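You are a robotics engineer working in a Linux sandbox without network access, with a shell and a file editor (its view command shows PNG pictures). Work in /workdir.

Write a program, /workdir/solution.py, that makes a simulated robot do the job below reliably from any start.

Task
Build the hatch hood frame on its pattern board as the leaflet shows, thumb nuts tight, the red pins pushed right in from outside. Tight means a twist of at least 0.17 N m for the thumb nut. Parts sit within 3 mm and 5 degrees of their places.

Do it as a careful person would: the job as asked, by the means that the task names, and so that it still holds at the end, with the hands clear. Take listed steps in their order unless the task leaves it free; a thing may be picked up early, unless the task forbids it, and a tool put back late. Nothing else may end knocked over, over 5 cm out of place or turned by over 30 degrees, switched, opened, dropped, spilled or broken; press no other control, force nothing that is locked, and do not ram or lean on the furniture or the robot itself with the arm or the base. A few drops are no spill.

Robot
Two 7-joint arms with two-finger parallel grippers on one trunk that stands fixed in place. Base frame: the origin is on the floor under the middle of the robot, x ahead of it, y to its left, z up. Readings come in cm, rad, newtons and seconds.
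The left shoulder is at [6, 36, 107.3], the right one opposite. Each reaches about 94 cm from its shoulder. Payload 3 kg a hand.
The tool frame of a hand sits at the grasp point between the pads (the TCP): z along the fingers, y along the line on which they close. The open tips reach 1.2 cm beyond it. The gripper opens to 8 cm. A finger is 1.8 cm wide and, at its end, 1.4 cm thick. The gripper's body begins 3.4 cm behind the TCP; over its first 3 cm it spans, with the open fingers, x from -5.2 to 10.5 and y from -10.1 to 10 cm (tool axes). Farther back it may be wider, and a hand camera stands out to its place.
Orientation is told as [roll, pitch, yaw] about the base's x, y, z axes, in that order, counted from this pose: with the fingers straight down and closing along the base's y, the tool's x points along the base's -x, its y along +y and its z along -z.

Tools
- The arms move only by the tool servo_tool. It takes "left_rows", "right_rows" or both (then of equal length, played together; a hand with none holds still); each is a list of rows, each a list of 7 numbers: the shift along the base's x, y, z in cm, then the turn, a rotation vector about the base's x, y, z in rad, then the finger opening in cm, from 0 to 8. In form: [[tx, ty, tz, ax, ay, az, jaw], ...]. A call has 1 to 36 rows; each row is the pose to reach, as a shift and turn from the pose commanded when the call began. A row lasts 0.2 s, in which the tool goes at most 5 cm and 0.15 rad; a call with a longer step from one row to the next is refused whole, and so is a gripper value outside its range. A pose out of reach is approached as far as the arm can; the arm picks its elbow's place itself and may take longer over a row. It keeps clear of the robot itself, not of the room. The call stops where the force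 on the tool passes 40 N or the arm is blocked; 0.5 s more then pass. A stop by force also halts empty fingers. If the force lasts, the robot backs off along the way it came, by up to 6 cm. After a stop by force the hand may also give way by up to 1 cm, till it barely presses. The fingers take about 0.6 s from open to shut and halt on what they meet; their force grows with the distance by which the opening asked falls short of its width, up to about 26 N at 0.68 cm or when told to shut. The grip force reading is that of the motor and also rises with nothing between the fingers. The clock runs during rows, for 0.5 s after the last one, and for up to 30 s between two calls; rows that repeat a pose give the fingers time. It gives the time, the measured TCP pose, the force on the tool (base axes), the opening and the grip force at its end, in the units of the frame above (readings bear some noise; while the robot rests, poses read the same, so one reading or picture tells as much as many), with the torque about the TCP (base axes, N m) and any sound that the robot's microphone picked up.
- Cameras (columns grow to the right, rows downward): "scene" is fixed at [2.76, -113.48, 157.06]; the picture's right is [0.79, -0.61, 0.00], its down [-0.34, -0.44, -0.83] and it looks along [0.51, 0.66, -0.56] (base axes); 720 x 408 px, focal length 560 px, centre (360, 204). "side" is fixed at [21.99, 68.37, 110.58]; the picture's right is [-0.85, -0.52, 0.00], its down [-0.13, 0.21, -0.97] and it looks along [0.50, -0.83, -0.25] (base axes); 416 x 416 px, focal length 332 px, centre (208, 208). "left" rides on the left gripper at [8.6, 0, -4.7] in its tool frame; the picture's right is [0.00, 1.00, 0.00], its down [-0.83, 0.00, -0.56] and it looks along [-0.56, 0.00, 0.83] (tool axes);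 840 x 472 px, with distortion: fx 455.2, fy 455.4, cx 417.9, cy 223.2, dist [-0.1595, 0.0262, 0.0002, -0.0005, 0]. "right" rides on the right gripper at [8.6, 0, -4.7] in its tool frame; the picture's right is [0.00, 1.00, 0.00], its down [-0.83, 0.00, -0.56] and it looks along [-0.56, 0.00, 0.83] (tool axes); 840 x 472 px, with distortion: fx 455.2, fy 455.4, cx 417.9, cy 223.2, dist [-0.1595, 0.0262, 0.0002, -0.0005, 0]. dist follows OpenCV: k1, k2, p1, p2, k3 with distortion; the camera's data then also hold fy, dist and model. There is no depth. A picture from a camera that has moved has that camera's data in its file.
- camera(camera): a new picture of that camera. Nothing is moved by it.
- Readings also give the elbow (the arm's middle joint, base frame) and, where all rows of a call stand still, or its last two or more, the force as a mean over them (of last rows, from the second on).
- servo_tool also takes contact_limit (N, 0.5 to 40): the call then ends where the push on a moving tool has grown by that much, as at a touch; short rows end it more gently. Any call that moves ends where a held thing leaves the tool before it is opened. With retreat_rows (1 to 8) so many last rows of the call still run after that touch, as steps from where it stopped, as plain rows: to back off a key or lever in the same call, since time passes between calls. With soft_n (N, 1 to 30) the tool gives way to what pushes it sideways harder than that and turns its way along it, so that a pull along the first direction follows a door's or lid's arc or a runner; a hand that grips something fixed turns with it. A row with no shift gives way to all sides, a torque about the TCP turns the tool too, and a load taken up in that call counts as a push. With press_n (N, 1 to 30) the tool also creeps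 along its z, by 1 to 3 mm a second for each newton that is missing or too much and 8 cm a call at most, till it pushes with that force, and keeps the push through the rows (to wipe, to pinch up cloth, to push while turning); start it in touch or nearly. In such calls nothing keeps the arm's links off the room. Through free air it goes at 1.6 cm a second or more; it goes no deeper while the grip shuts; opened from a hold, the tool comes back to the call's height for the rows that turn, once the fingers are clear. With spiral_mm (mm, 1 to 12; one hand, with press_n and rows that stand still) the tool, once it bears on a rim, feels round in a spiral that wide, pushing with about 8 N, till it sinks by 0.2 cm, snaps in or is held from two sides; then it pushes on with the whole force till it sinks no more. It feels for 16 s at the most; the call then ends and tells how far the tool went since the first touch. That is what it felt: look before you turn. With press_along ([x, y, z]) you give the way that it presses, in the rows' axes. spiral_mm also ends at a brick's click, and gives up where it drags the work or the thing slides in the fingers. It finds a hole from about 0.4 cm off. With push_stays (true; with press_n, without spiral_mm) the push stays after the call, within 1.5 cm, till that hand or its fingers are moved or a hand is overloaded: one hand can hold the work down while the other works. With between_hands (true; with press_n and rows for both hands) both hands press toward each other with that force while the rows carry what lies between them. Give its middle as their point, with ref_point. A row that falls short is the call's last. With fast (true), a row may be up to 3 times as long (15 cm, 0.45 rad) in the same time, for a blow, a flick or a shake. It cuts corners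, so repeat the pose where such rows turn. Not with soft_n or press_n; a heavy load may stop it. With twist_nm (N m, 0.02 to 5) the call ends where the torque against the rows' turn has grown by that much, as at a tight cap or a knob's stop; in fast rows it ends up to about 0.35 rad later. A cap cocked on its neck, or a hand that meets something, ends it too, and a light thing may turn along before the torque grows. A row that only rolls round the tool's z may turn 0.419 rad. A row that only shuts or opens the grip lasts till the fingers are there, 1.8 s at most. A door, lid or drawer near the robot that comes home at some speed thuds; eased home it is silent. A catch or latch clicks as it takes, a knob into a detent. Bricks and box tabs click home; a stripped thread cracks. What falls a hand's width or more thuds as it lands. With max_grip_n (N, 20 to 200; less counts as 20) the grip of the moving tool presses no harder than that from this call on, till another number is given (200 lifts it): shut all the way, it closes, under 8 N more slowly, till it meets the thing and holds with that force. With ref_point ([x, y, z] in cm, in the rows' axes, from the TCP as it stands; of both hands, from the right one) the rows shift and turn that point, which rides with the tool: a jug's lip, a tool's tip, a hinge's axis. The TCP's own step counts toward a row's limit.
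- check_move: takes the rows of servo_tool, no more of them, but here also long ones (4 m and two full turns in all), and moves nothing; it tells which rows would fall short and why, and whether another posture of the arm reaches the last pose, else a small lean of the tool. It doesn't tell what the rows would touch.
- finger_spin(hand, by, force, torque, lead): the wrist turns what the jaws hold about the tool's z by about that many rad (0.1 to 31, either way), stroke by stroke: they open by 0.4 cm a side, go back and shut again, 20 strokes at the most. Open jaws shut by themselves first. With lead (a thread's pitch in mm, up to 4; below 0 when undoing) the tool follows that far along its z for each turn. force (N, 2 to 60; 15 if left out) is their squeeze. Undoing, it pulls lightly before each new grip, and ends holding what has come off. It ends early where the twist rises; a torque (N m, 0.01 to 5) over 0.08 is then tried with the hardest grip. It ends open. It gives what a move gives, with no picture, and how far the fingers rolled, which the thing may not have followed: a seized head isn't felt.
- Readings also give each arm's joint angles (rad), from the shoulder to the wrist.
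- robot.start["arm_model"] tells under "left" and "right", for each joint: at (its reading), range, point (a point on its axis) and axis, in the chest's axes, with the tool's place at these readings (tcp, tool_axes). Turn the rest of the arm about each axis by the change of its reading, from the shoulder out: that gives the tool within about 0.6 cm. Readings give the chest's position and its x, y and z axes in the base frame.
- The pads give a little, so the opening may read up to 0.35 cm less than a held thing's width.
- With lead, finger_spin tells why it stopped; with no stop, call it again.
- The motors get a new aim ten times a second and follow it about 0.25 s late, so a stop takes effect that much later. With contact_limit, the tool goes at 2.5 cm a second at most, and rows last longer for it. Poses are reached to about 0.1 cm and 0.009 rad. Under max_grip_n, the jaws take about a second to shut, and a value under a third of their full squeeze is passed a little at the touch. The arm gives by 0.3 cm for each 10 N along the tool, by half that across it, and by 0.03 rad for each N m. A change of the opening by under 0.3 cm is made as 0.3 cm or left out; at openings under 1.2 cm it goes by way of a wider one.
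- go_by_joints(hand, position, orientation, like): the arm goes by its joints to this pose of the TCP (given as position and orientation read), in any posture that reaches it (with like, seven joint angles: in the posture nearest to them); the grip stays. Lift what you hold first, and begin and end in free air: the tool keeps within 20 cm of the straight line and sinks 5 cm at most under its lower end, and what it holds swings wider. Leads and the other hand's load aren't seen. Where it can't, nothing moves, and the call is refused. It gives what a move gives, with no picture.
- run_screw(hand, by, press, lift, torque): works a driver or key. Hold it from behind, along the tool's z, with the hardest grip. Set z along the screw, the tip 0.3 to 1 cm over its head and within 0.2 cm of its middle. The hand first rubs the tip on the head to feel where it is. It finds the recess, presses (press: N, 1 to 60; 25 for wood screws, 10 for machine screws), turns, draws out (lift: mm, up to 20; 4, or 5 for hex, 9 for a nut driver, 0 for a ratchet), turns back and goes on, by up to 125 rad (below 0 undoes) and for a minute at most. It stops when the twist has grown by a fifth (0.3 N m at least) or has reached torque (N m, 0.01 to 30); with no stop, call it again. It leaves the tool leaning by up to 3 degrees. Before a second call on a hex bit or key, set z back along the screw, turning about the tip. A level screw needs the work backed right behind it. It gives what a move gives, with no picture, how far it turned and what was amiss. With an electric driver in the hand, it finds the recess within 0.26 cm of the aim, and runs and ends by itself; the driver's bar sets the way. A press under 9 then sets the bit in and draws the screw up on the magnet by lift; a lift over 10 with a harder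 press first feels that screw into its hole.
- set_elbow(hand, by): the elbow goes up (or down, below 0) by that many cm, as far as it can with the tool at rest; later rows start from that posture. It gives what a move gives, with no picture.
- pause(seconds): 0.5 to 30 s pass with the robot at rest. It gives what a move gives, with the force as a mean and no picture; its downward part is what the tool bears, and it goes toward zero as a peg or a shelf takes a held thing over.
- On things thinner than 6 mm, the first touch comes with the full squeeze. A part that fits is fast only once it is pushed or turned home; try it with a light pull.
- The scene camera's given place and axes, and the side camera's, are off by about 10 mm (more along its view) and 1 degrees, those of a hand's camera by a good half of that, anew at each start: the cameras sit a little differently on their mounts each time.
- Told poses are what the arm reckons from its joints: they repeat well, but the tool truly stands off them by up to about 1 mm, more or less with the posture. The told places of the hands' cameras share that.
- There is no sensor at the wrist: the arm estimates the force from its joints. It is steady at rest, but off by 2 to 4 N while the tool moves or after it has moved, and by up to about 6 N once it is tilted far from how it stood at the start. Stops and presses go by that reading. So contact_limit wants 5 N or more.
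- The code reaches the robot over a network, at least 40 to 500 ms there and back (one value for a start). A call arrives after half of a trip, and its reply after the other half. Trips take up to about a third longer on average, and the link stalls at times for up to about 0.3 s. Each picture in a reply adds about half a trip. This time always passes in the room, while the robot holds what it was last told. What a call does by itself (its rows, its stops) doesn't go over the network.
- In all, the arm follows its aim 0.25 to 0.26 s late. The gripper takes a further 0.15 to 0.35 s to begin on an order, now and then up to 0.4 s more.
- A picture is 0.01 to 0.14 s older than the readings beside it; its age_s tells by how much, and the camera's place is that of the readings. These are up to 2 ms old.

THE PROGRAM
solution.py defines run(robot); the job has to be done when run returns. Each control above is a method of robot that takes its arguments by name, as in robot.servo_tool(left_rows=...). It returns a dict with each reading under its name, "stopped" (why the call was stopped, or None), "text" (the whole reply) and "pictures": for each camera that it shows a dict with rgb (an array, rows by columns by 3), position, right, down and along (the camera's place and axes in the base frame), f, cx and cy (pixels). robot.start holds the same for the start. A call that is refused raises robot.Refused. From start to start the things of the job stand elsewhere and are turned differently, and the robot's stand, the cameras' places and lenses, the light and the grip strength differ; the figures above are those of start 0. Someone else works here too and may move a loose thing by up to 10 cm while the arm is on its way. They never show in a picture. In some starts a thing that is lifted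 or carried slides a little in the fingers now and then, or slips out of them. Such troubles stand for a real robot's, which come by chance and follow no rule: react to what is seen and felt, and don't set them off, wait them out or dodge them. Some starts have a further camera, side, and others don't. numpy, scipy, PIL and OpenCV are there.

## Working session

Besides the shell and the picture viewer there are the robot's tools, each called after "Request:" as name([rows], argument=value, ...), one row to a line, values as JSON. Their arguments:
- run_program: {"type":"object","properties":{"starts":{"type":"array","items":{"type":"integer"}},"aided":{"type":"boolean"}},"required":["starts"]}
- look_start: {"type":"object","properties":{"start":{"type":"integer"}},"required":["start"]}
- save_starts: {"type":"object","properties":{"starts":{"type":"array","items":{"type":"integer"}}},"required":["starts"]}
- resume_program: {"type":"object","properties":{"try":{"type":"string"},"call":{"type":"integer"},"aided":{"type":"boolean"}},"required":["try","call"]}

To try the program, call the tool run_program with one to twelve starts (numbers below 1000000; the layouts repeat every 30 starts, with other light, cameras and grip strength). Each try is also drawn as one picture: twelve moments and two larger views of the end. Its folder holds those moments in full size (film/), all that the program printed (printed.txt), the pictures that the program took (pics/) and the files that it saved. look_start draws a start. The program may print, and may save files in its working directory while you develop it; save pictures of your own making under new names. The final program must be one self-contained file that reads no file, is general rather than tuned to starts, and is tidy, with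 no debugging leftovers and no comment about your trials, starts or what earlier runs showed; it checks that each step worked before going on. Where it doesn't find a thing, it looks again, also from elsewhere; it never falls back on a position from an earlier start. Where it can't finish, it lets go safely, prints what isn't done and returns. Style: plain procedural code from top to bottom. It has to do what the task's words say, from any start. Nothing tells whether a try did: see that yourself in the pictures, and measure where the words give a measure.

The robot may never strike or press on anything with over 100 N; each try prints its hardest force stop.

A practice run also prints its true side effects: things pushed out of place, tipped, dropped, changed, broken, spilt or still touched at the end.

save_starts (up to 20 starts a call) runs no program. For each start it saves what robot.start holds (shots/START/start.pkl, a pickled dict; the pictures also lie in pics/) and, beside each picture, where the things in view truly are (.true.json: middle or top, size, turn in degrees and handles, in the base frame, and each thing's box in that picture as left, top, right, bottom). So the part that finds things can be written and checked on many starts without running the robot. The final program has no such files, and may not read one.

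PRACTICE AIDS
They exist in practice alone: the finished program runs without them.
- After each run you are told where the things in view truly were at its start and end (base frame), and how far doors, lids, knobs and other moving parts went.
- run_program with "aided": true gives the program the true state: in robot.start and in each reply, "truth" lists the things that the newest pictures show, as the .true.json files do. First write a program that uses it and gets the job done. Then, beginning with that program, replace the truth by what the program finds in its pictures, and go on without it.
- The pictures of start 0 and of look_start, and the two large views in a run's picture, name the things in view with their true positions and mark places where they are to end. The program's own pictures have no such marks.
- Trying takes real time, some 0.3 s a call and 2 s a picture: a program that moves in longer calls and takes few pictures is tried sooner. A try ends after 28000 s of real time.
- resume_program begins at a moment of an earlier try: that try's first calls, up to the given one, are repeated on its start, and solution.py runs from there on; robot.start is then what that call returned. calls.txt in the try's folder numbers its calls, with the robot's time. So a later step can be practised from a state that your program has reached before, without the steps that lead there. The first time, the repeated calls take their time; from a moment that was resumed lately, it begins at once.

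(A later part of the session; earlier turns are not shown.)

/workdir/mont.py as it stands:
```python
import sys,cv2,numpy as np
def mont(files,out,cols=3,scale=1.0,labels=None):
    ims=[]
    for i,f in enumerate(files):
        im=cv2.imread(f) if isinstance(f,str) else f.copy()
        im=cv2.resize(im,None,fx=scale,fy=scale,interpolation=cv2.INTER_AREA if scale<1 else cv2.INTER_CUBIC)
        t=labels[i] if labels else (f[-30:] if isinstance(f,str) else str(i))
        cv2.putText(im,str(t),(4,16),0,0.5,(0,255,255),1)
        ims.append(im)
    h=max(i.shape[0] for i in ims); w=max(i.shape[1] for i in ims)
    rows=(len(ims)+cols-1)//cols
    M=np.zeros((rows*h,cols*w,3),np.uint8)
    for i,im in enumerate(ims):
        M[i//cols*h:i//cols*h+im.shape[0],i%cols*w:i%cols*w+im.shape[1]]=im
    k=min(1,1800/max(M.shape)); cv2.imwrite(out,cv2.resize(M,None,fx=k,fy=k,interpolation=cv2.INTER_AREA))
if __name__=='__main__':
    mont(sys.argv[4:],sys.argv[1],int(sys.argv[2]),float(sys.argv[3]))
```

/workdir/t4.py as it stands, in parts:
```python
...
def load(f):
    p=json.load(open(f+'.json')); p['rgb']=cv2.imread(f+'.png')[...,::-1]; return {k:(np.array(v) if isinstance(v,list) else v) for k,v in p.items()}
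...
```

```bash
cd /workdir; grep -E "=====plan|TROUBLE|built|seated|found|fork|CRASH|pushed|leaned|spiral|truth" runs/034_start42/notes.txt | grep -v cand | cut -c1-210 | sed -n 1,200p
```

```text
  54    145 p25 =====plan pad 0 -1 right fit [ 2.161  0.     1.699  3.142 -0.6   -0.   ] from [74.147 11.165 74.093  0.     0.     0.   ] to [ 75.808 -24.035  75.293   0.      0.     -0.   ] True
  69    209 p29 pushed 0.048
  70    209 p30 seated [-0.041  0.003 -0.054] [-0.002 -0.006 -0.   ]
  73    214 p31 built pad True [-0.045  0.014 -0.047] [-0.002 -0.005 -0.   ]
  73    214 p31 truth [75.9, -24.0, 76.2]/-90.0 [73.2, 18.1, 75.0]/-87.0
  73    214 p31 =====plan pad 0 1 left drag [-8.3   -0.     2.5   -3.142  0.    -1.885] from [73.339 18.087 74.093  0.     0.     0.05 ] to [73.339 13.087 74.093  0.     0.     0.05 ] False
  83    248 p33 =====plan pad 0 1 left fit [-2.619  0.     1.555  3.142  0.2    3.142] from [73.348 13.374 74.093  0.     0.     0.083] to [75.82   1.965 75.293  0.     0.    -0.   ] True
  97    280 p37 pushed 0.049
  98    280 p38 seated [ 0.02   0.003 -0.01 ] [ 0.    -0.     0.002]
 101    284 p39 built pad True [ 0.006  0.017 -0.003] [-0.     0.002 -0.002]
 101    284 p39 truth [75.9, -24.0, 76.2]/-90.0 [75.9, 1.9, 76.2]/-90.0
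 101    284 p39 =====plan mount 1 1 right watched [ 4.77   0.     2.382  3.142 -0.8   -0.   ] from [ 59.411 -55.871  74.093   0.      0.      2.303] to [81.617  1.962 76.493  0.     0.    -0.   ] True
 122    337 p45 pushed 0.05
 124    337 p47 seated [0.051 0.069 0.007] [-0.    -0.01  -0.019]
 127    343 p48 built mount True [ 0.045 -0.058 -0.026] [ 0.005 -0.007  0.001]
 127    343 p48 truth [69.2, -50.3, 75.6]/-93.0 [84.2, 2.0, 78.0]/-90.0 [56.8, -46.0, 75.6]/-98.0 [81.5, -53.2, 75.6]/35.0
 127    343 p48 =====plan mount 1 -1 right fit [5.023 0.    2.312 3.142 0.3   3.142] from [ 66.328 -50.2    74.093   0.      0.     -0.053] to [ 81.63  -24.048  76.493   0.      0.      0.004] True
 139    375 p51 pushed 0.033
 140    375 p52 seated [-0.013  0.02  -0.042] [-0.004 -0.001 -0.004]
 143    380 p53 built mount True [-0.025 -0.004 -0.045] [-0.001  0.     0.002]
 143    380 p53 truth [84.4, -24.0, 78.0]/-90.0 [84.2, 2.0, 78.0]/-90.0 [56.8, -46.0, 75.6]/-98.0 [81.5, -53.2, 75.6]/35.0
 143    380 p53 =====plan mount -1 1 right fit [5.2   0.    2.1   3.142 0.    3.142] from [ 53.937 -45.615  74.093   0.      0.     -0.132] to [70.017  1.947 76.493  0.     0.     3.137] True
 156    410 p56 pushed 0.066
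 157    410 p57 seated [-0.006 -0.009 -0.042] [ 0.001 -0.005 -0.002]
 160    415 p58 built mount True [-0.008  0.002 -0.068] [ 0.001 -0.005 -0.002]
 160    415 p58 truth [84.4, -24.0, 78.0]/-90.0 [84.2, 2.0, 78.0]/-90.0 [67.3, 2.0, 78.0]/90.0 [81.5, -53.2, 75.6]/35.0
 160    415 p58 =====plan mount -1 -1 right fit [ 5.26   0.     2.184  3.142 -0.1    3.142] from [ 82.888 -55.471  74.093   0.      0.      2.176] to [ 70.03  -24.027  76.493   0.      0.     -3.131] True
 172    441 p61 pushed 0.085
 173    441 p62 seated [ 0.031 -0.008 -0.113] [ 0.001  0.005 -0.003]
 176    446 p63 built mount True [ 0.009 -0.002 -0.112] [-0.002  0.004 -0.005]
 176    446 p63 truth [84.3, -24.0, 78.0]/-90.0 [84.2, 2.0, 78.0]/-90.0 [67.3, 2.0, 78.0]/90.0 [67.3, -24.0, 78.0]/91.0
 180    468 p64 fork 1 1 left 0.019 [-0.054  0.016  0.     0.     0.    -0.007]
 180    468 p64 =====plan nut 1 1 left fit [ 0.     0.     1.9    3.142 -0.25  -0.393] from [57.916 -4.065 74.093  0.     0.     0.   ] to [81.62   1.963 77.793  0.     0.    -0.   ] True
 192    492 p67 pushed -0.194
 193    492 p68 seated [-0.088  0.053  0.206] [ 0.002  0.012 -0.   ]
 344    838 p70 built nut True [ 0.048 -0.005 -0.017] [-0. -0.  0.]
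 344    838 p70 truth [55.8, 11.6, 75.0]/-88.0
 347    852 p71 fork 1 -1 right -0.071 [ 0.033 -0.015  0.     0.     0.     0.017]
 352    862 p72 fork 1 -1 right 0.047 [ 0.016 -0.084  0.     0.     0.     0.007]
 352    862 p72 =====plan nut 1 -1 right fit [0.    0.    1.9   3.142 0.    2.749] from [57.241 -9.311 74.093  0.     0.     0.   ] to [ 81.608 -24.037  77.793   0.      0.     -0.   ] True
 368    891 p77 pushed -0.06
 369    891 p78 seated [ 0.096 -0.031  0.151] [-0.013 -0.028  0.   ]
 442   1055 p80 built nut True [-0.021  0.016 -0.015] [ 0.  0. -0.]
 442   1055 p80 truth [55.8, 11.6, 75.0]/-88.0
 446   1073 p81 fork -1 1 left -0.014 [0.017 0.002 0.    0.    0.    0.002]
 446   1073 p81 =====plan nut -1 1 left fit [0.    0.    1.9   3.142 0.    2.749] from [55.936 11.61  74.093  0.     0.     0.   ] to [70.02   1.968 77.793  0.     0.    -0.   ] True
 459   1102 p84 pushed -0.092
 460   1102 p85 seated [ 0.05  -0.047  0.188] [-0.009 -0.013  0.   ]
 530   1266 p87 built nut True [-0.01  -0.007 -0.002] [-0.    -0.001  0.   ]
 530   1266 p87 truth [70.0, 2.0, 77.9]/-114.0
 534   1283 p88 fork -1 -1 right -0.029 [ 0.051 -0.002  0.     0.     0.     0.006]
 534   1283 p88 =====plan nut -1 -1 right fit [0.    0.    1.9   3.142 0.    2.749] from [56.985  2.552 74.093  0.     0.     0.   ] to [ 70.008 -24.032  77.793   0.      0.     -0.   ] True
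 547   1314 p91 pushed 0.41
 547   1314 p91 not seated 0.41 [ 0.028 -0.023 -0.981] [-0.005 -0.008  0.   ]
 554   1327 p93 spiral 0.028
 554   1327 p93 pushed 0.028
 555   1327 p94 seated [ 0.121 -0.065  0.056] [-0.04  -0.106  0.   ]
 625   1492 p96 built nut True [ 0.001  0.03  -0.009] [ 0. -0.  0.]
 625   1492 p96 truth [70.0, 2.0, 77.9]/-114.0
 625   1492 p96 =====plan bow 1 0 left watched [ 0.     0.    15.     3.142  0.     1.571] from [74.127 32.065 74.893  0.     0.     1.571] to [57.32   2.974 74.093  0.     0.    -0.   ] False
 638   1542 p98 =====plan bow 1 0 right watched [ 0.    -2.75  15.    -2.742  0.    -1.571] from [57.328  2.994 74.093  0.     0.     0.003] to [ 86.804 -11.102  76.993   0.      0.      0.003] True
 664   1596 p105 pushed 2.522
 664   1596 p105 not seated 2.522 [-0.032 -0.025 -3.282] [-0.002  0.     0.002]
 674   1611 p108 leaned [ 86.69 -14.25  95.19] [ 0.3 -0.9 -4. ] [0.29 0.09 0.33]
 675   1614 p108 leaned [ 86.69 -14.29  94.4 ] [ 1.4  0.  -2.9] [0.58 0.14 0.25]
 677   1619 p108 pushed 2.393
 677   1619 p108 not seated 2.393 [ 0.005  0.011 -3.279] [ 0.002 -0.    -0.002]
 686   1634 p111 leaned [ 86.66 -13.76  95.32] [ 1.2 -1.1 -1.7] [0.15 0.04 0.22]
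 687   1638 p111 leaned [ 86.65 -13.52  94.36] [-0.2 -0.9 -0.8] [ 0.01 -0.21  0.21]
 688   1640 p111 leaned [ 86.59 -13.53  94.36] [-0.3  4.9  4.6] [ 0.08 -0.14  0.28]
 689   1642 p111 pushed 2.41
 689   1642 p111 not seated 2.41 [-0.018 -0.004 -3.281] [-0.001 -0.001  0.002]
 699   1657 p114 leaned [ 86.71 -14.24  95.19] [ 0.5 -2.  -4.7] [ 0.27 -0.07  0.28]
 700   1660 p114 leaned [ 86.65 -14.25  94.75] [ 1.7  0.4 -0.6] [0.56 0.09 0.36]
 701   1663 p114 leaned [ 86.73 -14.33  94.32] [ 1.  -6.1  2.1] [0.4  0.25 0.31]
 702   1664 p114 pushed 2.417
 702   1664 p114 not seated 2.417 [ 0.009  0.002 -3.37 ] [-0.001 -0.001 -0.001]
 708   1674 p116 TROUBLE the bow did not go in
 708   1674 p116 truth [86.7, -11.1, 88.9]/-90.0 [74.0, 24.9, 83.6]/0.0
 724   1750 p120 found bow 0.498 [57.216  2.822 74.13   0.002  0.001 -3.139]
 724   1750 p120 =====plan bow 1 0 right watched [ 0.    -2.75  15.     2.842  0.     1.571] from [57.206  2.848 74.093  0.     0.    -3.139] to [ 86.804 -11.102  76.993   0.      0.      0.003] True
 740   1822 p124 pushed 2.664
 740   1822 p124 not seated 2.664 [ 0.019  0.009 -3.308] [-0.002 -0.002 -0.002]
 752   1839 p129 leaned [ 86.69 -13.95  95.08] [ 0.2 -2.1 -0.7] [0.29 0.3  0.15]
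 753   1842 p129 leaned [ 86.72 -14.07  94.32] [ 0.5  2.3 -1.4] [0.46 0.14 0.18]
 755   1847 p129 pushed 2.368
 755   1847 p129 not seated 2.368 [-0.001 -0.015 -3.287] [-0.001  0.001  0.002]
 763   1858 p132 leaned [ 86.7  -13.4   95.28] [ 1.  -1.6 -3.1] [ 0.39 -0.03  0.2 ]
 764   1862 p132 leaned [ 86.63 -13.23  94.36] [ 0.2 -2.7  0. ] [ 0.14 -0.01  0.22]
 765   1865 p132 leaned [ 86.65 -13.24  94.36] [-0.9  2.7  6.1] [0.25 0.05 0.2 ]
 766   1866 p132 pushed 2.46
 766   1866 p132 not seated 2.46 [-0.002 -0.011 -3.303] [-0.     0.001 -0.   ]
 784   1890 p140 leaned [ 86.76 -13.94  95.13] [ 0.7 -0.9 -3.7] [0.21 0.15 0.19]
 785   1893 p140 leaned [ 86.7  -14.06  94.35] [-0.6 -0.5 -1. ] [0.59 0.14 0.16]
 786   1896 p140 leaned [ 86.75 -14.05  94.3 ] [-2.7 -6.7  4. ] [0.46 0.01 0.18]
 787   1898 p140 pushed 2.368
 787   1898 p140 not seated 2.368 [ 0.007  0.049 -3.252] [ 0.003 -0.002  0.004]
 792   1904 p142 TROUBLE the bow did not go in
 792   1904 p142 truth [86.8, -11.3, 88.9]/90.0 [74.0, 24.9, 83.6]/0.0
 808   1981 p146 found bow 0.485 [57.217  2.667 74.126  0.002  0.    -3.14 ]
 808   1981 p146 =====plan bow 1 0 right watched [ 0.    -2.75  15.    -2.642  0.     1.571] from [57.215  2.691 74.093  0.     0.    -3.14 ] to [ 86.804 -11.102  76.993   0.      0.     -3.138] True
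 831   2059 p152 pushed 2.458
 831   2059 p152 not seated 2.458 [-0.02  -0.029 -3.297] [-0.002  0.001  0.   ]
 847   2081 p158 leaned [86.61 -8.23 95.09] [-0.9 -1.  -3.5] [0.51 0.   0.21]
 848   2084 p158 leaned [86.58 -8.07 94.38] [ 1.  -1.3 -3.1] [-0.03 -0.03  0.27]
 849   2087 p158 leaned [86.59 -8.07 94.27] [0.  5.4 1.8] [-0.05  0.03  0.3 ]
 850   2088 p158 pushed 2.308
 850   2088 p158 not seated 2.308 [-0.01  -0.044 -3.312] [-0.004  0.001  0.002]
 862   2105 p162 leaned [86.6  -8.68 95.26] [ 1.9 -2.1 -5.1] [0.42 0.15 0.28]
 863   2109 p162 leaned [86.63 -9.   94.28] [ 1.3 -1.6  0. ] [0.66 0.09 0.23]
 864   2112 p162 leaned [86.75 -8.98 94.32] [ -0.5 -10.9   2.5] [0.48 0.15 0.17]
 865   2113 p162 pushed 2.477
 865   2113 p162 not seated 2.477 [-0.026  0.022 -3.345] [0.002 0.    0.001]
 877   2130 p166 leaned [86.59 -8.22 95.1 ] [ 1.6 -1.  -2.6] [0.56 0.37 0.45]
 878   2134 p166 leaned [86.59 -8.03 94.33] [ 1.7 -1.7 -0.1] [-0.01  0.17  0.45]
 879   2136 p166 leaned [86.55 -8.07 94.23] [1.6 4.3 4. ] [0.21 0.33 0.41]
 880   2138 p166 pushed 2.286
 880   2138 p166 not seated 2.286 [-0.022  0.034 -3.3  ] [0.001 0.001 0.001]
 887   2147 p168 TROUBLE the bow did not go in
 887   2147 p168 truth [86.8, -10.8, 88.9]/-90.0 [74.0, 24.9, 83.6]/0.0
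 903   2228 p172 found bow 0.491 [56.92   2.58  74.122  0.002  0.001  3.14 ]
 903   2228 p172 =====plan bow 1 0 right watched [ 0.     2.75  15.    -2.742  0.     1.571] from [56.914  2.605 74.093  0.     0.     3.14 ] to [ 86.804 -11.102  76.993   0.      0.     -3.138] True
 920   2297 p176 pushed 2.533
 920   2297 p176 not seated 2.533 [-0.001 -0.031 -3.263] [ 0.002 -0.004 -0.001]
 932   2314 p181 leaned [ 86.64 -13.54  95.35] [ 1.  -1.7 -2.6] [0.47 0.08 0.25]
 933   2317 p181 leaned [ 86.66 -13.43  94.39] [ 0.9 -1.7 -1.2] [0.06 0.11 0.38]
 934   2320 p181 leaned [ 86.61 -13.43  94.37] [1.2 3.8 4.6] [-0.01  0.24  0.36]
 935   2322 p181 pushed 2.387
 935   2322 p181 not seated 2.387 [-0.011 -0.016 -3.294] [-0.001  0.002  0.002]
 953   2345 p189 leaned [ 86.67 -14.14  95.2 ] [-0.7 -3.6 -3.7] [0.4  0.01 0.23]
 954   2349 p189 leaned [ 86.67 -14.27  94.33] [ 0.7 -2.  -1.9] [0.82 0.02 0.38]
 955   2351 p189 leaned [ 86.73 -14.25  94.27] [ 0.  -7.1  2.6] [0.6  0.22 0.33]
 956   2353 p189 pushed 2.339
 956   2353 p189 not seated 2.339 [-0.073 -0.024 -3.308] [-0.002  0.004  0.   ]
 966   2369 p193 leaned [ 86.69 -13.56  95.31] [-0.1 -1.9 -2.9] [ 0.5  -0.09  0.33]
 967   2373 p193 leaned [ 86.66 -13.4   94.35] [ 0.4 -1.6 -3.2] [ 0.06 -0.09  0.37]
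 969   2377 p193 pushed 2.37
 969   2377 p193 not seated 2.37 [ 0.026 -0.004 -3.26 ] [-0.002 -0.002  0.   ]
 974   2385 p195 TROUBLE the bow did not go in
 974   2385 p195 truth [86.7, -10.8, 88.8]/-90.0 [74.0, 24.9, 83.6]/0.0
 990   2464 p199 found bow 0.481 [56.776  2.675 74.136 -0.003 -0.    -0.001]
 990   2464 p199 =====plan bow 1 0 right watched [ 0.     2.75  15.     2.842  0.    -1.571] from [56.773  2.703 74.093  0.     0.    -0.001] to [ 86.804 -11.102  76.993   0.      0.     -3.138] True
1012   2543 p206 pushed 2.481
1012   2543 p206 not seated 2.481 [-0.032  0.056 -3.245] [ 0.003  0.001 -0.001]
1020   2554 p209 leaned [ 86.69 -13.33  95.3 ] [ 1.2 -1.9  0. ] [0.36 0.06 0.24]
1021   2558 p209 leaned [ 86.71 -13.09  94.28] [ 1.6 -2.8 -0.7] [0.28 0.11 0.41]
1022   2561 p209 leaned [ 86.69 -13.18  94.27] [0.5 2.2 2.7] [0.49 0.29 0.24]
1023   2562 p209 pushed 2.322
1023   2562 p209 not seated 2.322 [ 0.006  0.022 -3.282] [ 0.003 -0.     0.003]
1039   2584 p216 leaned [ 86.68 -13.92  95.09] [-0.6 -1.8 -2.1] [0.23 0.06 0.21]
1040   2587 p216 leaned [ 86.7  -14.1   94.36] [ 0.9 -1.2  0.1] [0.58 0.09 0.11]
1041   2590 p216 leaned [ 86.77 -14.06  94.26] [-0.5 -7.2  5.3] [0.54 0.18 0.2 ]
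1042   2592 p216 pushed 2.309
1042   2592 p216 not seated 2.309 [-0.016  0.003 -3.253] [-0.002 -0.     0.004]
1052   2606 p220 leaned [ 86.7  -13.42  95.27] [-1.3 -4.3 -2.6] [ 0.67 -0.04  0.3 ]
1053   2609 p220 leaned [ 86.72 -13.22  94.31] [-1.9 -4.  -1.4] [ 0.45 -0.03  0.43]
1054   2612 p220 leaned [ 86.68 -13.23  94.31] [-2.1  3.2  5.3] [0.31 0.01 0.26]
1055   2614 p220 pushed 2.405
1055   2614 p220 not seated 2.405 [ 0.052 -0.006 -3.291] [-0.002 -0.003  0.001]
1060   2620 p222 TROUBLE the bow did not go in
1060   2620 p222 truth [86.7, -10.8, 88.8]/90.0 [74.0, 24.9, 83.6]/0.0
1076   2691 p226 found bow 0.486 [56.685  2.615 74.103  0.002  0.001  3.14 ]
1076   2691 p226 =====plan bow 1 0 right watched [ 0.    -2.75  15.    -2.642  0.     1.571] from [56.677  2.639 74.093  0.     0.     3.14 ] to [ 86.804 -11.102  76.993   0.      0.     -3.138] True
1097   2763 p232 pushed 2.44
1097   2763 p232 not seated 2.44 [-0.016 -0.018 -3.26 ] [-0.002  0.001  0.003]
1107   2776 p236 leaned [86.65 -8.11 95.15] [ 1.7 -1.6 -3.1] [0.6  0.25 0.27]
1108   2780 p236 leaned [86.57 -7.97 94.3 ] [ 0.2 -3.6 -2. ] [ 0.34 -0.01  0.69]
1109   2782 p236 leaned [86.52 -8.04 94.24] [-0.5  1.8  2.6] [ 0.4  -0.04  0.55]
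1110   2784 p236 pushed 2.144
1110   2784 p236 not seated 2.144 [ 0.025 -0.008 -3.26 ] [-0.001  0.002 -0.002]
1128   2808 p244 leaned [86.6  -8.7  95.29] [ 0.1 -1.4 -0.9] [0.49 0.12 0.36]
1129   2812 p244 leaned [86.66 -8.92 94.37] [ 0.1 -2.6 -0.3] [0.92 0.05 0.36]
1131   2817 p244 pushed 2.466
1131   2817 p244 not seated 2.466 [-0.024 -0.032 -3.244] [-0.002  0.002  0.003]
1143   2833 p249 leaned [86.59 -8.19 95.16] [ 0.2 -1.8 -1.9] [ 0.64 -0.12  0.33]
1144   2836 p249 leaned [86.57 -8.03 94.31] [-0.8 -2.6 -0.8] [ 0.32 -0.08  0.34]
1145   2839 p249 leaned [86.54 -8.05 94.23] [-1.8  3.3  4.1] [ 0.39 -0.06  0.28]
1146   2841 p249 pushed 2.18
1146   2841 p249 not seated 2.18 [ 0.019  0.018 -3.295] [ 0.002 -0.002  0.002]
1151   2847 p251 TROUBLE the bow did not go in
1151   2847 p251 truth [86.8, -10.7, 88.9]/-90.0 [74.0, 24.9, 83.6]/0.0
1167   2918 p255 found bow 0.486 [56.473  2.511 74.124 -0.002 -0.    -0.001]
1167   2918 p255 =====plan bow 1 0 right watched [ 0.    -2.75  15.     2.637 -0.132 -1.498] from [56.47   2.538 74.093  0.     0.    -0.001] to [ 86.804 -11.102  76.993   0.      0.     -3.138] True
1188   2994 p261 pushed 2.68
1188   2994 p261 not seated 2.68 [-0.019 -0.015 -3.267] [-0.002  0.001 -0.003]
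1200   3009 p266 leaned [86.6  -7.91 95.1 ] [ 2.3 -3.7 -0.1] [0.56 0.35 0.45]
1201   3013 p266 leaned [86.56 -7.78 94.37] [ 3.8 -3.9 -0.3] [0.25 0.38 0.6 ]
1202   3015 p266 leaned [86.53 -7.82 94.2 ] [3.  1.8 4.6] [0.37 0.47 0.52]
1203   3017 p266 pushed 2.095
1203   3017 p266 not seated 2.095 [ 0.013 -0.031 -3.255] [-0.002 -0.    -0.001]
1217   3036 p272 leaned [86.6  -8.39 95.28] [ 0.7 -2.1  0.7] [0.48 0.36 0.4 ]
1218   3040 p272 leaned [86.55 -8.58 94.32] [ 1.3 -1.7 -0.6] [0.73 0.16 0.39]
1220   3044 p272 pushed 2.42
1220   3044 p272 not seated 2.42 [-0.017 -0.045 -3.267] [-0.002  0.001  0.001]
1238   3068 p280 leaned [86.66 -8.04 95.07] [-0.1 -1.2 -2.1] [0.56 0.07 0.34]
1239   3071 p280 leaned [86.64 -7.91 94.28] [ 0.2 -2.1  0. ] [0.19 0.19 0.28]
1240   3074 p280 leaned [86.56 -7.86 94.23] [-0.2  3.5  5.4] [0.22 0.16 0.2 ]
1241   3075 p280 pushed 2.206
1241   3075 p280 not seated 2.206 [-0.032  0.026 -3.277] [-0.002  0.001 -0.002]
1246   3081 p282 TROUBLE the bow did not go in
```

```bash
cd /workdir; cat t32.py; grep -E "=====plan|TROUBLE|built|seated|found|fork|CRASH|pushed|leaned|spiral|truth" runs/034_start42/notes.txt | grep -v cand | cut -c1-210 | sed -n 200,300p
```

```text
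from lib import *
import sys,os,re
for d in sorted(sum([glob.glob(f'runs/{r}*') for r in sys.argv[1:]],[])):
    run=d[5:]
    if not os.path.exists(d+'/s6.pkl'): continue
    load_state(run+'/s6'); B=inv(bench['board']); o=run
    tries={}; cur=None
    for l in open(d+'/notes.txt'):
        w=l.split()
        if len(w)>6 and w[3]=='=====plan': cur=tuple(w[4:7])
        if len(w)>4 and w[3]=='pushed': tries[cur]=tries.get(cur,0)+1
    for sx in (1,-1):
        f=[transform(B@built('mount',(sx*5.8,s*13,0))['pose'],(5.2,0,0)) for s in SIGNS]
        pg=[transform(B@built('pad',(0,s*13,0))['pose'],(8.3*sx*np.sign((B@built('pad',(0,s*13,0))['pose'])[0,0]),0,0)) for s in SIGNS]
        o+=' | y %.2f %.2f peg %.2f %.2f gap %.2f tries %s'%(f[0][1]-13,f[1][1]+13,pg[0][1]-13,pg[1][1]+13,f[0][1]-f[1][1]-26,tries.get(('bow',str(sx),'0')))
    print(o,'| pins',[v for k,v in tries.items() if k[0]=='pin'],'nuts',[v for k,v in tries.items() if k[0]=='nut'],'m',[v for k,v in tries.items() if k[0]=='mount'])
1246   3081 p282 TROUBLE the bow did not go in
1246   3081 p282 truth [86.9, -10.8, 88.9]/90.0 [74.0, 24.9, 83.6]/0.0
1262   3158 p286 found bow 0.482 [56.519  2.407 74.129  0.002  0.002  3.14 ]
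1262   3158 p286 =====plan bow 1 0 right watched [ 0.     2.75  15.     2.637 -0.132  1.643] from [56.5    2.432 74.093  0.     0.     3.14 ] to [ 86.804 -11.102  76.993   0.      0.      0.003] True
1285   3238 p293 pushed 2.615
1285   3238 p293 not seated 2.615 [ 0.039  0.033 -3.29 ] [-0.001 -0.003 -0.003]
1295   3252 p297 leaned [86.57 -8.48 95.31] [-0.3 -1.2 -2.5] [0.67 0.05 0.35]
1296   3256 p297 leaned [86.61 -8.69 94.36] [ 2.  -2.8  0.7] [1.04 0.36 0.29]
1297   3258 p297 leaned [86.63 -8.68 94.36] [ 2.  -9.9  8.2] [0.83 0.38 0.45]
1298   3260 p297 pushed 2.393
1298   3260 p297 not seated 2.393 [ 0.005 -0.045 -3.252] [-0.002  0.002  0.001]
1306   3272 p300 leaned [86.62 -8.09 95.16] [ 0.4 -3.  -3.2] [0.78 0.08 0.5 ]
1307   3275 p300 leaned [86.58 -7.95 94.38] [ 0.7 -4.  -0.5] [0.41 0.08 0.54]
1308   3278 p300 leaned [86.55 -7.98 94.25] [0.5 2.1 4.4] [0.47 0.17 0.62]
1309   3280 p300 pushed 2.359
1309   3280 p300 not seated 2.359 [-0.012  0.024 -3.35 ] [-0.002  0.001 -0.001]
1325   3301 p307 leaned [86.53 -8.54 95.26] [ 1.2 -2.6 -2.8] [0.75 0.06 0.64]
1326   3305 p307 leaned [86.57 -8.74 94.31] [ 0.9 -3.2 -0.5] [0.94 0.07 0.54]
1327   3308 p307 leaned [86.65 -8.73 94.31] [  0.8 -10.7   4.5] [0.73 0.19 0.45]
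1328   3309 p307 pushed 2.401
1328   3309 p307 not seated 2.401 [ 0.004 -0.018 -3.28 ] [-0.004  0.    -0.003]
1333   3315 p309 TROUBLE the bow did not go in
1333   3315 p309 truth [86.9, -11.3, 88.8]/91.0 [74.0, 24.9, 83.6]/0.0
1351   3398 p313 found bow 0.493 [56.452  2.65  74.134  0.002  0.001  3.139]
1351   3398 p313 =====plan bow 1 0 right watched [ 0.     0.    15.     2.933 -0.294  1.632] from [56.44   2.677 74.093  0.     0.     3.139] to [ 86.804 -11.102  76.993   0.      0.      0.003] True
1371   3474 p319 pushed 2.578
1371   3474 p319 not seated 2.578 [-0.046  0.008 -3.306] [-0.     0.002 -0.002]
1383   3492 p324 leaned [ 86.77 -11.31  95.17] [-0.5 -4.1 -2. ] [0.56 0.25 0.23]
1384   3496 p324 leaned [ 86.79 -11.54  94.3 ] [ 0.8 -1.7 -0.5] [0.77 0.31 0.4 ]
1385   3498 p324 leaned [ 86.79 -11.43  94.25] [ 0.8 -8.1  4.6] [0.68 0.37 0.4 ]
1386   3500 p324 pushed 2.358
1386   3500 p324 not seated 2.358 [-0.005  0.03  -3.3  ] [ 0.001 -0.    -0.002]
1402   3524 p331 leaned [ 86.75 -10.68  95.11] [-0.7 -3.1 -2.3] [0.67 0.18 0.36]
1403   3527 p331 leaned [ 86.76 -10.57  94.17] [-0.4 -2.2 -1.6] [0.16 0.2  0.37]
1404   3530 p331 leaned [ 86.66 -10.62  94.16] [-0.6  2.8  3.8] [0.37 0.08 0.3 ]
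1405   3531 p331 pushed 2.314
1405   3531 p331 not seated 2.314 [-0.004  0.01  -3.239] [-0.     0.001 -0.003]
1417   3550 p336 leaned [ 86.79 -11.25  95.1 ] [ 0.4 -2.9 -3. ] [0.5  0.38 0.19]
1418   3554 p336 leaned [ 86.78 -11.39  94.23] [ 0.4 -1.6 -0.5] [0.64 0.25 0.29]
1420   3558 p336 pushed 2.437
1420   3558 p336 not seated 2.437 [-0.015  0.029 -3.297] [0.001 0.001 0.003]
1425   3566 p338 TROUBLE the bow did not go in
1425   3566 p338 truth [86.8, -11.2, 88.8]/91.0 [74.0, 24.9, 83.6]/0.0
1441   3641 p342 found bow 0.479 [56.528  2.63  74.122  0.003 -0.001  3.141]
1441   3641 p342 =====plan bow 1 0 right watched [ 0.     2.75  15.    -2.742  0.     1.571] from [56.534  2.661 74.093  0.     0.     3.141] to [ 86.804 -11.102  76.993   0.      0.     -3.138] True
1470   3725 p351 pushed 0.053
1471   3725 p352 seated [ 0.005 -0.081 -0.056] [-0.003  0.001  0.004]
1477   3741 p354 built bow True [-0.025 -0.041 -0.054] [-0.001  0.005  0.005]
1477   3741 p354 truth [86.8, -11.0, 85.7]/-90.0 [74.0, 24.9, 83.6]/0.0
1477   3741 p354 =====plan bow -1 0 left watched [ 0.     0.    15.     3.142  0.     1.571] from [74.126 24.865 74.893  0.     0.     1.571] to [ 64.79  -11.079  76.993   0.      0.     -0.001] True
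1498   3797 p360 pushed 0.047
1499   3797 p361 seated [-0.03   0.119 -0.022] [ 0.006  0.001 -0.003]
1505   3814 p363 built bow True [ 0.003  0.014 -0.05 ] [ 0.002 -0.001 -0.003]
1505   3814 p363 truth [86.8, -11.0, 85.7]/-90.0 [64.8, -11.0, 85.7]/-90.0
1505   3814 p363 =====plan pin 1 1 right shift [-1.75   0.     0.58   3.142  0.     3.142] from [ 57.077 -36.273  74.833   0.      0.      1.121] to [57.324 11.974 74.833  0.     0.     0.785] False
1517   3869 p365 =====plan pin 1 1 left fit [-2.089  0.     0.879  3.142 -0.6   -0.   ] from [57.359 11.964 74.833  0.     0.     0.783] to [86.769  2.881 78.693  0.5    0.    -1.578] True
1536   3923 p370 pushed 2.429
1536   3923 p370 not seated 2.429 [-0.06  -2.857 -0.038] [ 0.001 -0.     0.004]
1545   3938 p373 spiral 0.03
1547   3942 p373 pushed 0.02
1548   3942 p374 seated [ 0.041  0.048 -0.155] [-0.006  0.    -0.001]
1551   3946 p375 built pin True [-0.017 -0.119 -0.001] [ 0.01  -0.    -0.018]
1551   3946 p375 truth [55.0, -15.8, 74.7]/-180.0 [59.1, -19.3, 74.7]/-171.0 [58.7, -27.9, 74.7]/-154.0 [86.8, 3.1, 78.5]/-6.0
1551   3946 p375 =====plan pin 1 -1 right fit [-2.038  0.     0.865  3.142 -0.5   -0.   ] from [ 58.496 -27.833  74.833   0.      0.      2.058] to [ 86.838 -25.085  78.693  -0.4     0.      1.564] True
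1566   3982 p378 pushed 2.43
1566   3982 p378 not seated 2.43 [0.046 2.969 0.029] [-0.008  0.    -0.002]
1573   3996 p380 spiral -0.048
1575   4000 p380 pushed -0.058
1576   4000 p381 seated [ 0.039 -0.049 -0.246] [ 0.013 -0.    -0.   ]
1579   4004 p382 built pin True [0.028 0.07  0.017] [-0.004  0.     0.01 ]
1579   4004 p382 truth [55.0, -15.8, 74.7]/-180.0 [59.1, -19.3, 74.7]/-171.0 [86.8, -25.2, 78.5]/7.0 [86.7, 3.1, 78.5]/-5.0
1579   4004 p382 =====plan pin -1 1 right fit [-2.137  0.     0.878  3.142 -0.7   -0.   ] from [ 55.22  -16.035  74.833   0.      0.     -1.512] to [64.802  2.896 78.693  0.4    0.    -1.573] True
1594   4050 p385 pushed 0.129
1595   4050 p386 seated [ 0.06  -0.025 -0.02 ] [ 0.009 -0.     0.008]
1598   4054 p387 built pin True [ 0.059 -0.097  0.021] [ 0.005 -0.    -0.011]
1598   4054 p387 truth [64.7, 3.0, 78.5]/173.0 [59.1, -19.3, 74.7]/-171.0 [86.8, -25.2, 78.5]/7.0 [86.7, 3.1, 78.5]/-5.0
1598   4054 p387 =====plan pin -1 -1 right shift [-0.09  -0.119  0.735  3.142 -0.2    1.571] from [ 59.241 -19.457  74.833   0.      0.     -1.39 ] to [ 61.795 -51.028  74.833   0.      0.      3.141] False
1609   4093 p389 =====plan pin -1 -1 right fit [-1.984  0.     0.836  3.142 -0.4   -0.   ] from [ 61.882 -51.038  74.833   0.      0.     -3.135] to [ 64.796 -25.053  78.693   0.5     0.      1.588] True
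1623   4127 p392 pushed 0.109
1624   4127 p393 seated [-0.046 -0.076 -0.036] [-0.    -0.     0.001]
1627   4131 p394 built pin True [-0.029  0.031  0.026] [-0.009 -0.    -0.014]
1627   4131 p394 truth [64.7, 3.0, 78.5]/173.0 [64.8, -25.1, 78.5]/-5.0 [86.8, -25.2, 78.5]/7.0 [86.7, 3.1, 78.5]/-5.0
1627   4131 p394 =====plan batten 0 1 right fit [-4.5    0.     1.4    3.142  0.     3.142] from [ 79.108 -44.714  74.093   0.      0.      0.02 ] to [75.771 -5.567 92.993  0.     0.    -0.001] True
1638   4162 p397 pushed 0.014
1639   4162 p398 seated [0.008 0.03  0.15 ] [-0.001 -0.005  0.008]
1642   4166 p399 built batten True [-0.038  0.025  0.114] [-0.    -0.005  0.006]
1642   4166 p399 truth [75.4, -32.3, 74.5]/-86.0 [75.5, -37.3, 74.5]/-92.0 [75.7, -5.5, 93.4]/-90.0
1642   4166 p399 =====plan batten 0 0 right fit [-4.619  0.     1.555  3.142  0.2    3.142] from [ 75.387 -37.355  74.093   0.      0.     -0.03 ] to [ 75.773 -11.067  92.993   0.      0.     -0.001] True
1659   4201 p405 pushed 0.009
1660   4201 p406 seated [-0.043 -0.018  0.065] [ 0.003 -0.001  0.003]
1663   4206 p407 built batten True [-0.022  0.012  0.03 ] [0.003 0.003 0.001]
1663   4206 p407 truth [75.4, -32.3, 74.5]/-86.0 [75.8, -11.0, 93.4]/-90.0 [75.7, -5.5, 93.4]/-90.0
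1663   4206 p407 =====plan batten 0 -1 right shift [ 0.119 -0.     1.555  3.142  0.2   -0.   ] from [ 75.313 -32.305  74.093   0.      0.      0.063] to [ 66.313 -39.805  74.093   0.      0.      0.063] False
1676   4240 p409 =====plan batten 0 -1 right fit [-4.5    0.     1.4    3.142  0.     3.142] from [ 66.28  -39.823  74.093   0.      0.      0.064] to [ 75.774 -16.567  92.993   0.      0.     -0.001] True
1691   4274 p414 pushed -0.084
1692   4274 p415 seated [0.003 0.004 0.155] [ 0.003 -0.007 -0.002]
1695   4279 p416 built batten True [-0.051  0.006  0.149] [ 0.003 -0.006 -0.003]
1695   4279 p416 truth [75.7, -16.5, 93.4]/-90.0 [75.8, -11.0, 93.4]/-90.0 [75.7, -5.5, 93.4]/-90.0
```

```bash
cd /workdir; ls runs/034_start42 | head -50; cat lib.py; tail -40 runs/034_start42/printed.txt
```

```text
calls.txt
film
film.png
fits.pkl
log.pkl
notes.txt
pics
printed.txt
s0.pkl
s1.pkl
s10.pkl
s11.pkl
s12.pkl
s13.pkl
s14.pkl
s15.pkl
s16.pkl
s17.pkl
s18.pkl
s19.pkl
s2.pkl
s3.pkl
s4.pkl
s5.pkl
s6.pkl
s7.pkl
s8.pkl
s9.pkl
solution.py
t1673.pkl
t1903.pkl
t2146.pkl
t2385.pkl
t2620.pkl
t2847.pkl
t3081.pkl
t3315.pkl
t3566.pkl
import glob,pickle
for f in sorted(glob.glob('/workdir/src/[0-9]*.py')):
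    exec(compile(open(f).read(),f,'exec'))
np.set_printoptions(suppress=True,linewidth=200,precision=3)
from mont import mont
def overlay(view,body,pose,zoom=2,pad=15,blockers=(),crop=True,col=(0,255,0),im=None):
    P,_=visible_edges(view,body,pose,blockers); uv=project(view,transform(inv(view['eye'])@pose,P))
    img=np.clip(view['image'],0,255).astype(np.uint8)[...,::-1]
    lo,hi=np.array([0,0]),np.array(img.shape[1::-1])
    if crop and len(uv): lo=np.maximum(uv.min(0)-pad,0).astype(int); hi=np.minimum(uv.max(0)+pad,hi).astype(int)
    if im is None: im=cv2.resize(img[lo[1]:hi[1],lo[0]:hi[0]],None,fx=zoom,fy=zoom,interpolation=cv2.INTER_CUBIC)
    for u in (uv-lo+.5)*zoom-.5: cv2.circle(im,(int(u[0]*16),int(u[1]*16)),14,col,-1,cv2.LINE_AA,4)
    return im
def p6(T): return np.r_[T[:3,3],Rotation.from_matrix(T[:3,:3]).as_euler('xyz')]
def load_views(run):
    from PIL import Image
    V=pickle.load(open(f'/workdir/runs/{run}/views.pkl','rb'))
    files=[f for f in sorted(glob.glob(f'/workdir/runs/{run}/pics/*.png')) if not f.split('/')[-1].startswith('000_')]
    for v,f in zip(V,files):
        v['image']=cv2.GaussianBlur(np.array(Image.open(f).convert('RGB')).astype(np.float32),(0,0),0.7)
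        v['gradients']=[cv2.Scharr(v['image'],-1,dx,1-dx,scale=1/32) for dx in (1,0)]
    return V
def note(*a): print(*[round(x,3) if isinstance(x,float) else x for x in a])
def save_state(*a): pass
def show_truth(*a): pass
def load_state(path):
    s=pickle.load(open(f'/workdir/runs/{path}.pkl','rb')); rig.update(s[0]); things[:]=s[1]; bench.update(s[2])
    rig.setdefault('bias',dict.fromkeys(HANDS,np.zeros(3)))
    for t in things:
        t.setdefault('hints',[])
        if t['kind']=='nut': t['way']=LIFTS['nut']*Z
        t.setdefault('way',(3.3 if t['kind'] in('pad','bow') else 2.3)*Z)
        if not t['built'] and t['kind'] in GRIPS: t['pose']=rested(t['kind'],t['pose'])
    blank={'image':np.zeros((472,840,3)),'focal':np.array([455.,455.]),'centre':np.array([418.,223.]),'dist':np.array([-0.16,0.026,0,0,0])}
    rig['view']={h:blank for h in HANDS}
def pic_files(run):
    n=sum(c[0]=='camera' for c in pickle.load(open(f'/workdir/runs/{run}/log.pkl','rb')))
    return all_pics(run)[-n:]
def all_pics(run): return [f for f in sorted(glob.glob(f'/workdir/runs/{run}/pics/*.png'),key=lambda f:int(f.split('/')[-1].split('_')[0])) if not f.split('/')[-1].startswith('000_')]
def fill(run,v):
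    from PIL import Image
    v['image']=np.array(Image.open(pic_files(run)[v['pic']-1]).convert('RGB'))
    return v
def load_fits(run):
    F=[]
    with open(f'/workdir/runs/{run}/fits.pkl','rb') as f:
        while True:
            try: x=pickle.load(f)
            except EOFError: return F
            F+=x if isinstance(x,list) else [x]
def replay_views(run,upto=10**9,frm=0):
    """all camera views of a run, rebuilt from its log"""
    from PIL import Image
    L=pickle.load(open(f'/workdir/runs/{run}/log.pkl','rb')); files=pic_files(run)
    rig['readings']=dict(L[0][2]); rig.setdefault('camera_error',dict.fromkeys(HANDS,np.eye(4))); rig.setdefault('view',{}); V=[]; n=0
    for i,(name,kw,r) in enumerate(L[1:upto+1],1):
        if isinstance(r,str): continue
        rig['readings'].update(r)
        if name=='camera':
            n+=1
            if i<frm: continue
            h=kw['camera']; rig['pose']={k:read_pose(k) for k in HANDS}
            v=view_from(h,{**r['pictures'][h],'rgb':np.array(Image.open(files[n-1]).convert('RGB'))}); v['pic']=n; v['call']=i; v['toolpose']=read_pose(h); v['truth']=r.get('truth'); V.append(v)
    return V
Trying again, as the bow did not go in.
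Trying again, as the bow did not go in.
Trying again, as the bow did not go in.
Trying again, as the bow did not go in.
Trying again, as the bow did not go in.
Trying again, as the bow did not go in.
Trying again, as the bow did not go in.
Trying again, as the bow did not go in.
Trying again, as the bow did not go in.
The frame is built.
```

```bash
cd /workdir; export OMP_NUM_THREADS=1 OPENBLAS_NUM_THREADS=1; cat > t62.py <<'E'
from lib import *
import sys
run=sys.argv[1]
L=pickle.load(open(f'runs/{run}/log.pkl','rb'))
last=None
for i,(n,kw,r) in enumerate(L):
    if isinstance(r,dict) and r.get('truth') and n=='camera':
        m=[(tuple(t['centre']),t.get('yaw')) for t in r['truth'] if t['name'].endswith('mount') and t['centre'][0]>80 and t['centre'][2]>77]
        if m and m!=last: print(i,m); last=m
print([t for t in L[0][2]['truth']][:3])
E
python t62.py 034_start42 | head -70; python t32.py 034
```

```text
114 [((84.4, 2.0, 81.8), -90.0)]
120 [((84.3, 2.0, 80.4), -90.0)]
123 [((84.2, 2.0, 78.1), -90.0)]
127 [((84.2, 2.0, 78.0), -90.0)]
136 [((84.5, -24.0, 81.9), -90.0), ((84.2, 2.0, 78.0), -90.0)]
138 [((84.4, -24.0, 80.3), -90.0), ((84.2, 2.0, 78.0), -90.0)]
140 [((84.4, -24.0, 78.1), -90.0), ((84.2, 2.0, 78.0), -90.0)]
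143 [((84.4, -24.0, 78.0), -90.0), ((84.2, 2.0, 78.0), -90.0)]
173 [((84.3, -24.0, 78.0), -90.0), ((84.2, 2.0, 78.0), -90.0)]
352 [((84.3, -24.1, 78.0), -91.0), ((84.2, 2.0, 78.0), -90.0)]
1471 [((84.3, -24.1, 78.0), -90.0), ((84.2, 2.0, 78.0), -90.0)]
[{'name': 'teak pad', 'centre': [74.0, 11.2, 75.0], 'size': [3.6, 26.4, 2.0], 'yaw': -90.0, 'tilt': 0, 'foot_top_z': [74.0, 76.0]}, {'name': 'teak pad', 'centre': [73.2, 18.1, 75.0], 'size': [3.6, 26.4, 2.0], 'yaw': -87.0, 'tilt': 0, 'foot_top_z': [74.0, 76.0]}, {'name': 'deck mount', 'centre': [69.2, -50.3, 75.6], 'size': [2.8, 8.2, 3.3], 'yaw': -93.0, 'tilt': 0, 'foot_top_z': [74.0, 77.3]}]
034_start39 | y -0.11 -0.02 peg -0.03 -0.02 gap -0.09 tries 1 | y 0.04 0.00 peg -0.00 0.05 gap 0.04 tries 1 | pins [1, 1, 1] nuts [2, 1, 2, 1] m [1, 1, 1, 1]
034_start40 | y 0.00 -0.04 peg -0.03 0.00 gap 0.04 tries None | y -0.00 -0.04 peg -0.03 -0.01 gap 0.03 tries None | pins [] nuts [1, 2, 1, 2] m [3, 1, 1, 1]
034_start41 | y -0.01 -0.03 peg 0.06 0.04 gap 0.03 tries 1 | y 0.06 0.07 peg 0.06 -0.03 gap -0.01 tries 1 | pins [1, 1, 1, 1] nuts [1, 1, 1, 2] m [1, 1, 1, 1]
034_start42 | y 0.05 0.01 peg -0.00 -0.01 gap 0.05 tries 37 | y -0.01 -0.08 peg -0.03 -0.02 gap 0.06 tries 1 | pins [2, 2, 1, 1] nuts [1, 1, 1, 2] m [1, 1, 1, 1]
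034_start43 | y -0.07 -0.06 peg 0.07 0.03 gap -0.01 tries 1 | y -0.01 -0.07 peg 0.06 -0.02 gap 0.07 tries 1 | pins [1, 1, 1, 1] nuts [1, 1, 2, 1] m [1, 1, 1, 1]
034_start44 | y -0.04 -0.07 peg -0.00 -0.04 gap 0.03 tries 1 | y 0.05 0.05 peg 0.00 0.04 gap 0.01 tries 1 | pins [1, 1, 1, 1] nuts [1, 2, 2, 2] m [1, 1, 1, 1]
034_start45 | y 0.01 -0.06 peg 0.02 0.04 gap 0.07 tries 1 | y 0.01 0.03 peg 0.06 -0.02 gap -0.02 tries 1 | pins [1, 2, 1, 1] nuts [1, 1, 1, 1] m [1, 1, 1, 1]
034_start46 | y 0.01 -0.06 peg -0.01 -0.09 gap 0.07 tries 1 | y 0.02 0.02 peg 0.00 -0.10 gap -0.00 tries 1 | pins [2, 1, 1, 1] nuts [1, 2, 1, 1] m [1, 1, 1, 1]
034_start47 | y -0.02 -0.07 peg -0.02 0.06 gap 0.04 tries 1 | y 0.06 -0.01 peg 0.08 0.04 gap 0.07 tries 1 | pins [1, 1, 1, 1] nuts [1, 2, 2, 2] m [1, 1, 1, 1]
034_start48 | y -0.05 -0.04 peg 0.02 -0.01 gap -0.01 tries 1 | y -0.03 -0.07 peg -0.02 0.03 gap 0.04 tries 1 | pins [2, 1, 1, 1] nuts [1, 2, 2, 2] m [1, 1, 1, 1]
034_start49 | y 0.01 -0.03 peg 0.08 0.03 gap 0.04 tries 1 | y 0.03 0.02 peg 0.04 0.05 gap 0.02 tries 1 | pins [1, 1, 1, 1] nuts [1, 2, 2, 1] m [1, 1, 1, 1]
034_start50 | y -0.07 -0.03 peg 0.04 0.00 gap -0.04 tries 1 | y 0.01 -0.01 peg -0.01 0.06 gap 0.02 tries 1 | pins [1, 1, 1, 1] nuts [1, 1, 2, 1] m [1, 1, 1, 1]
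```

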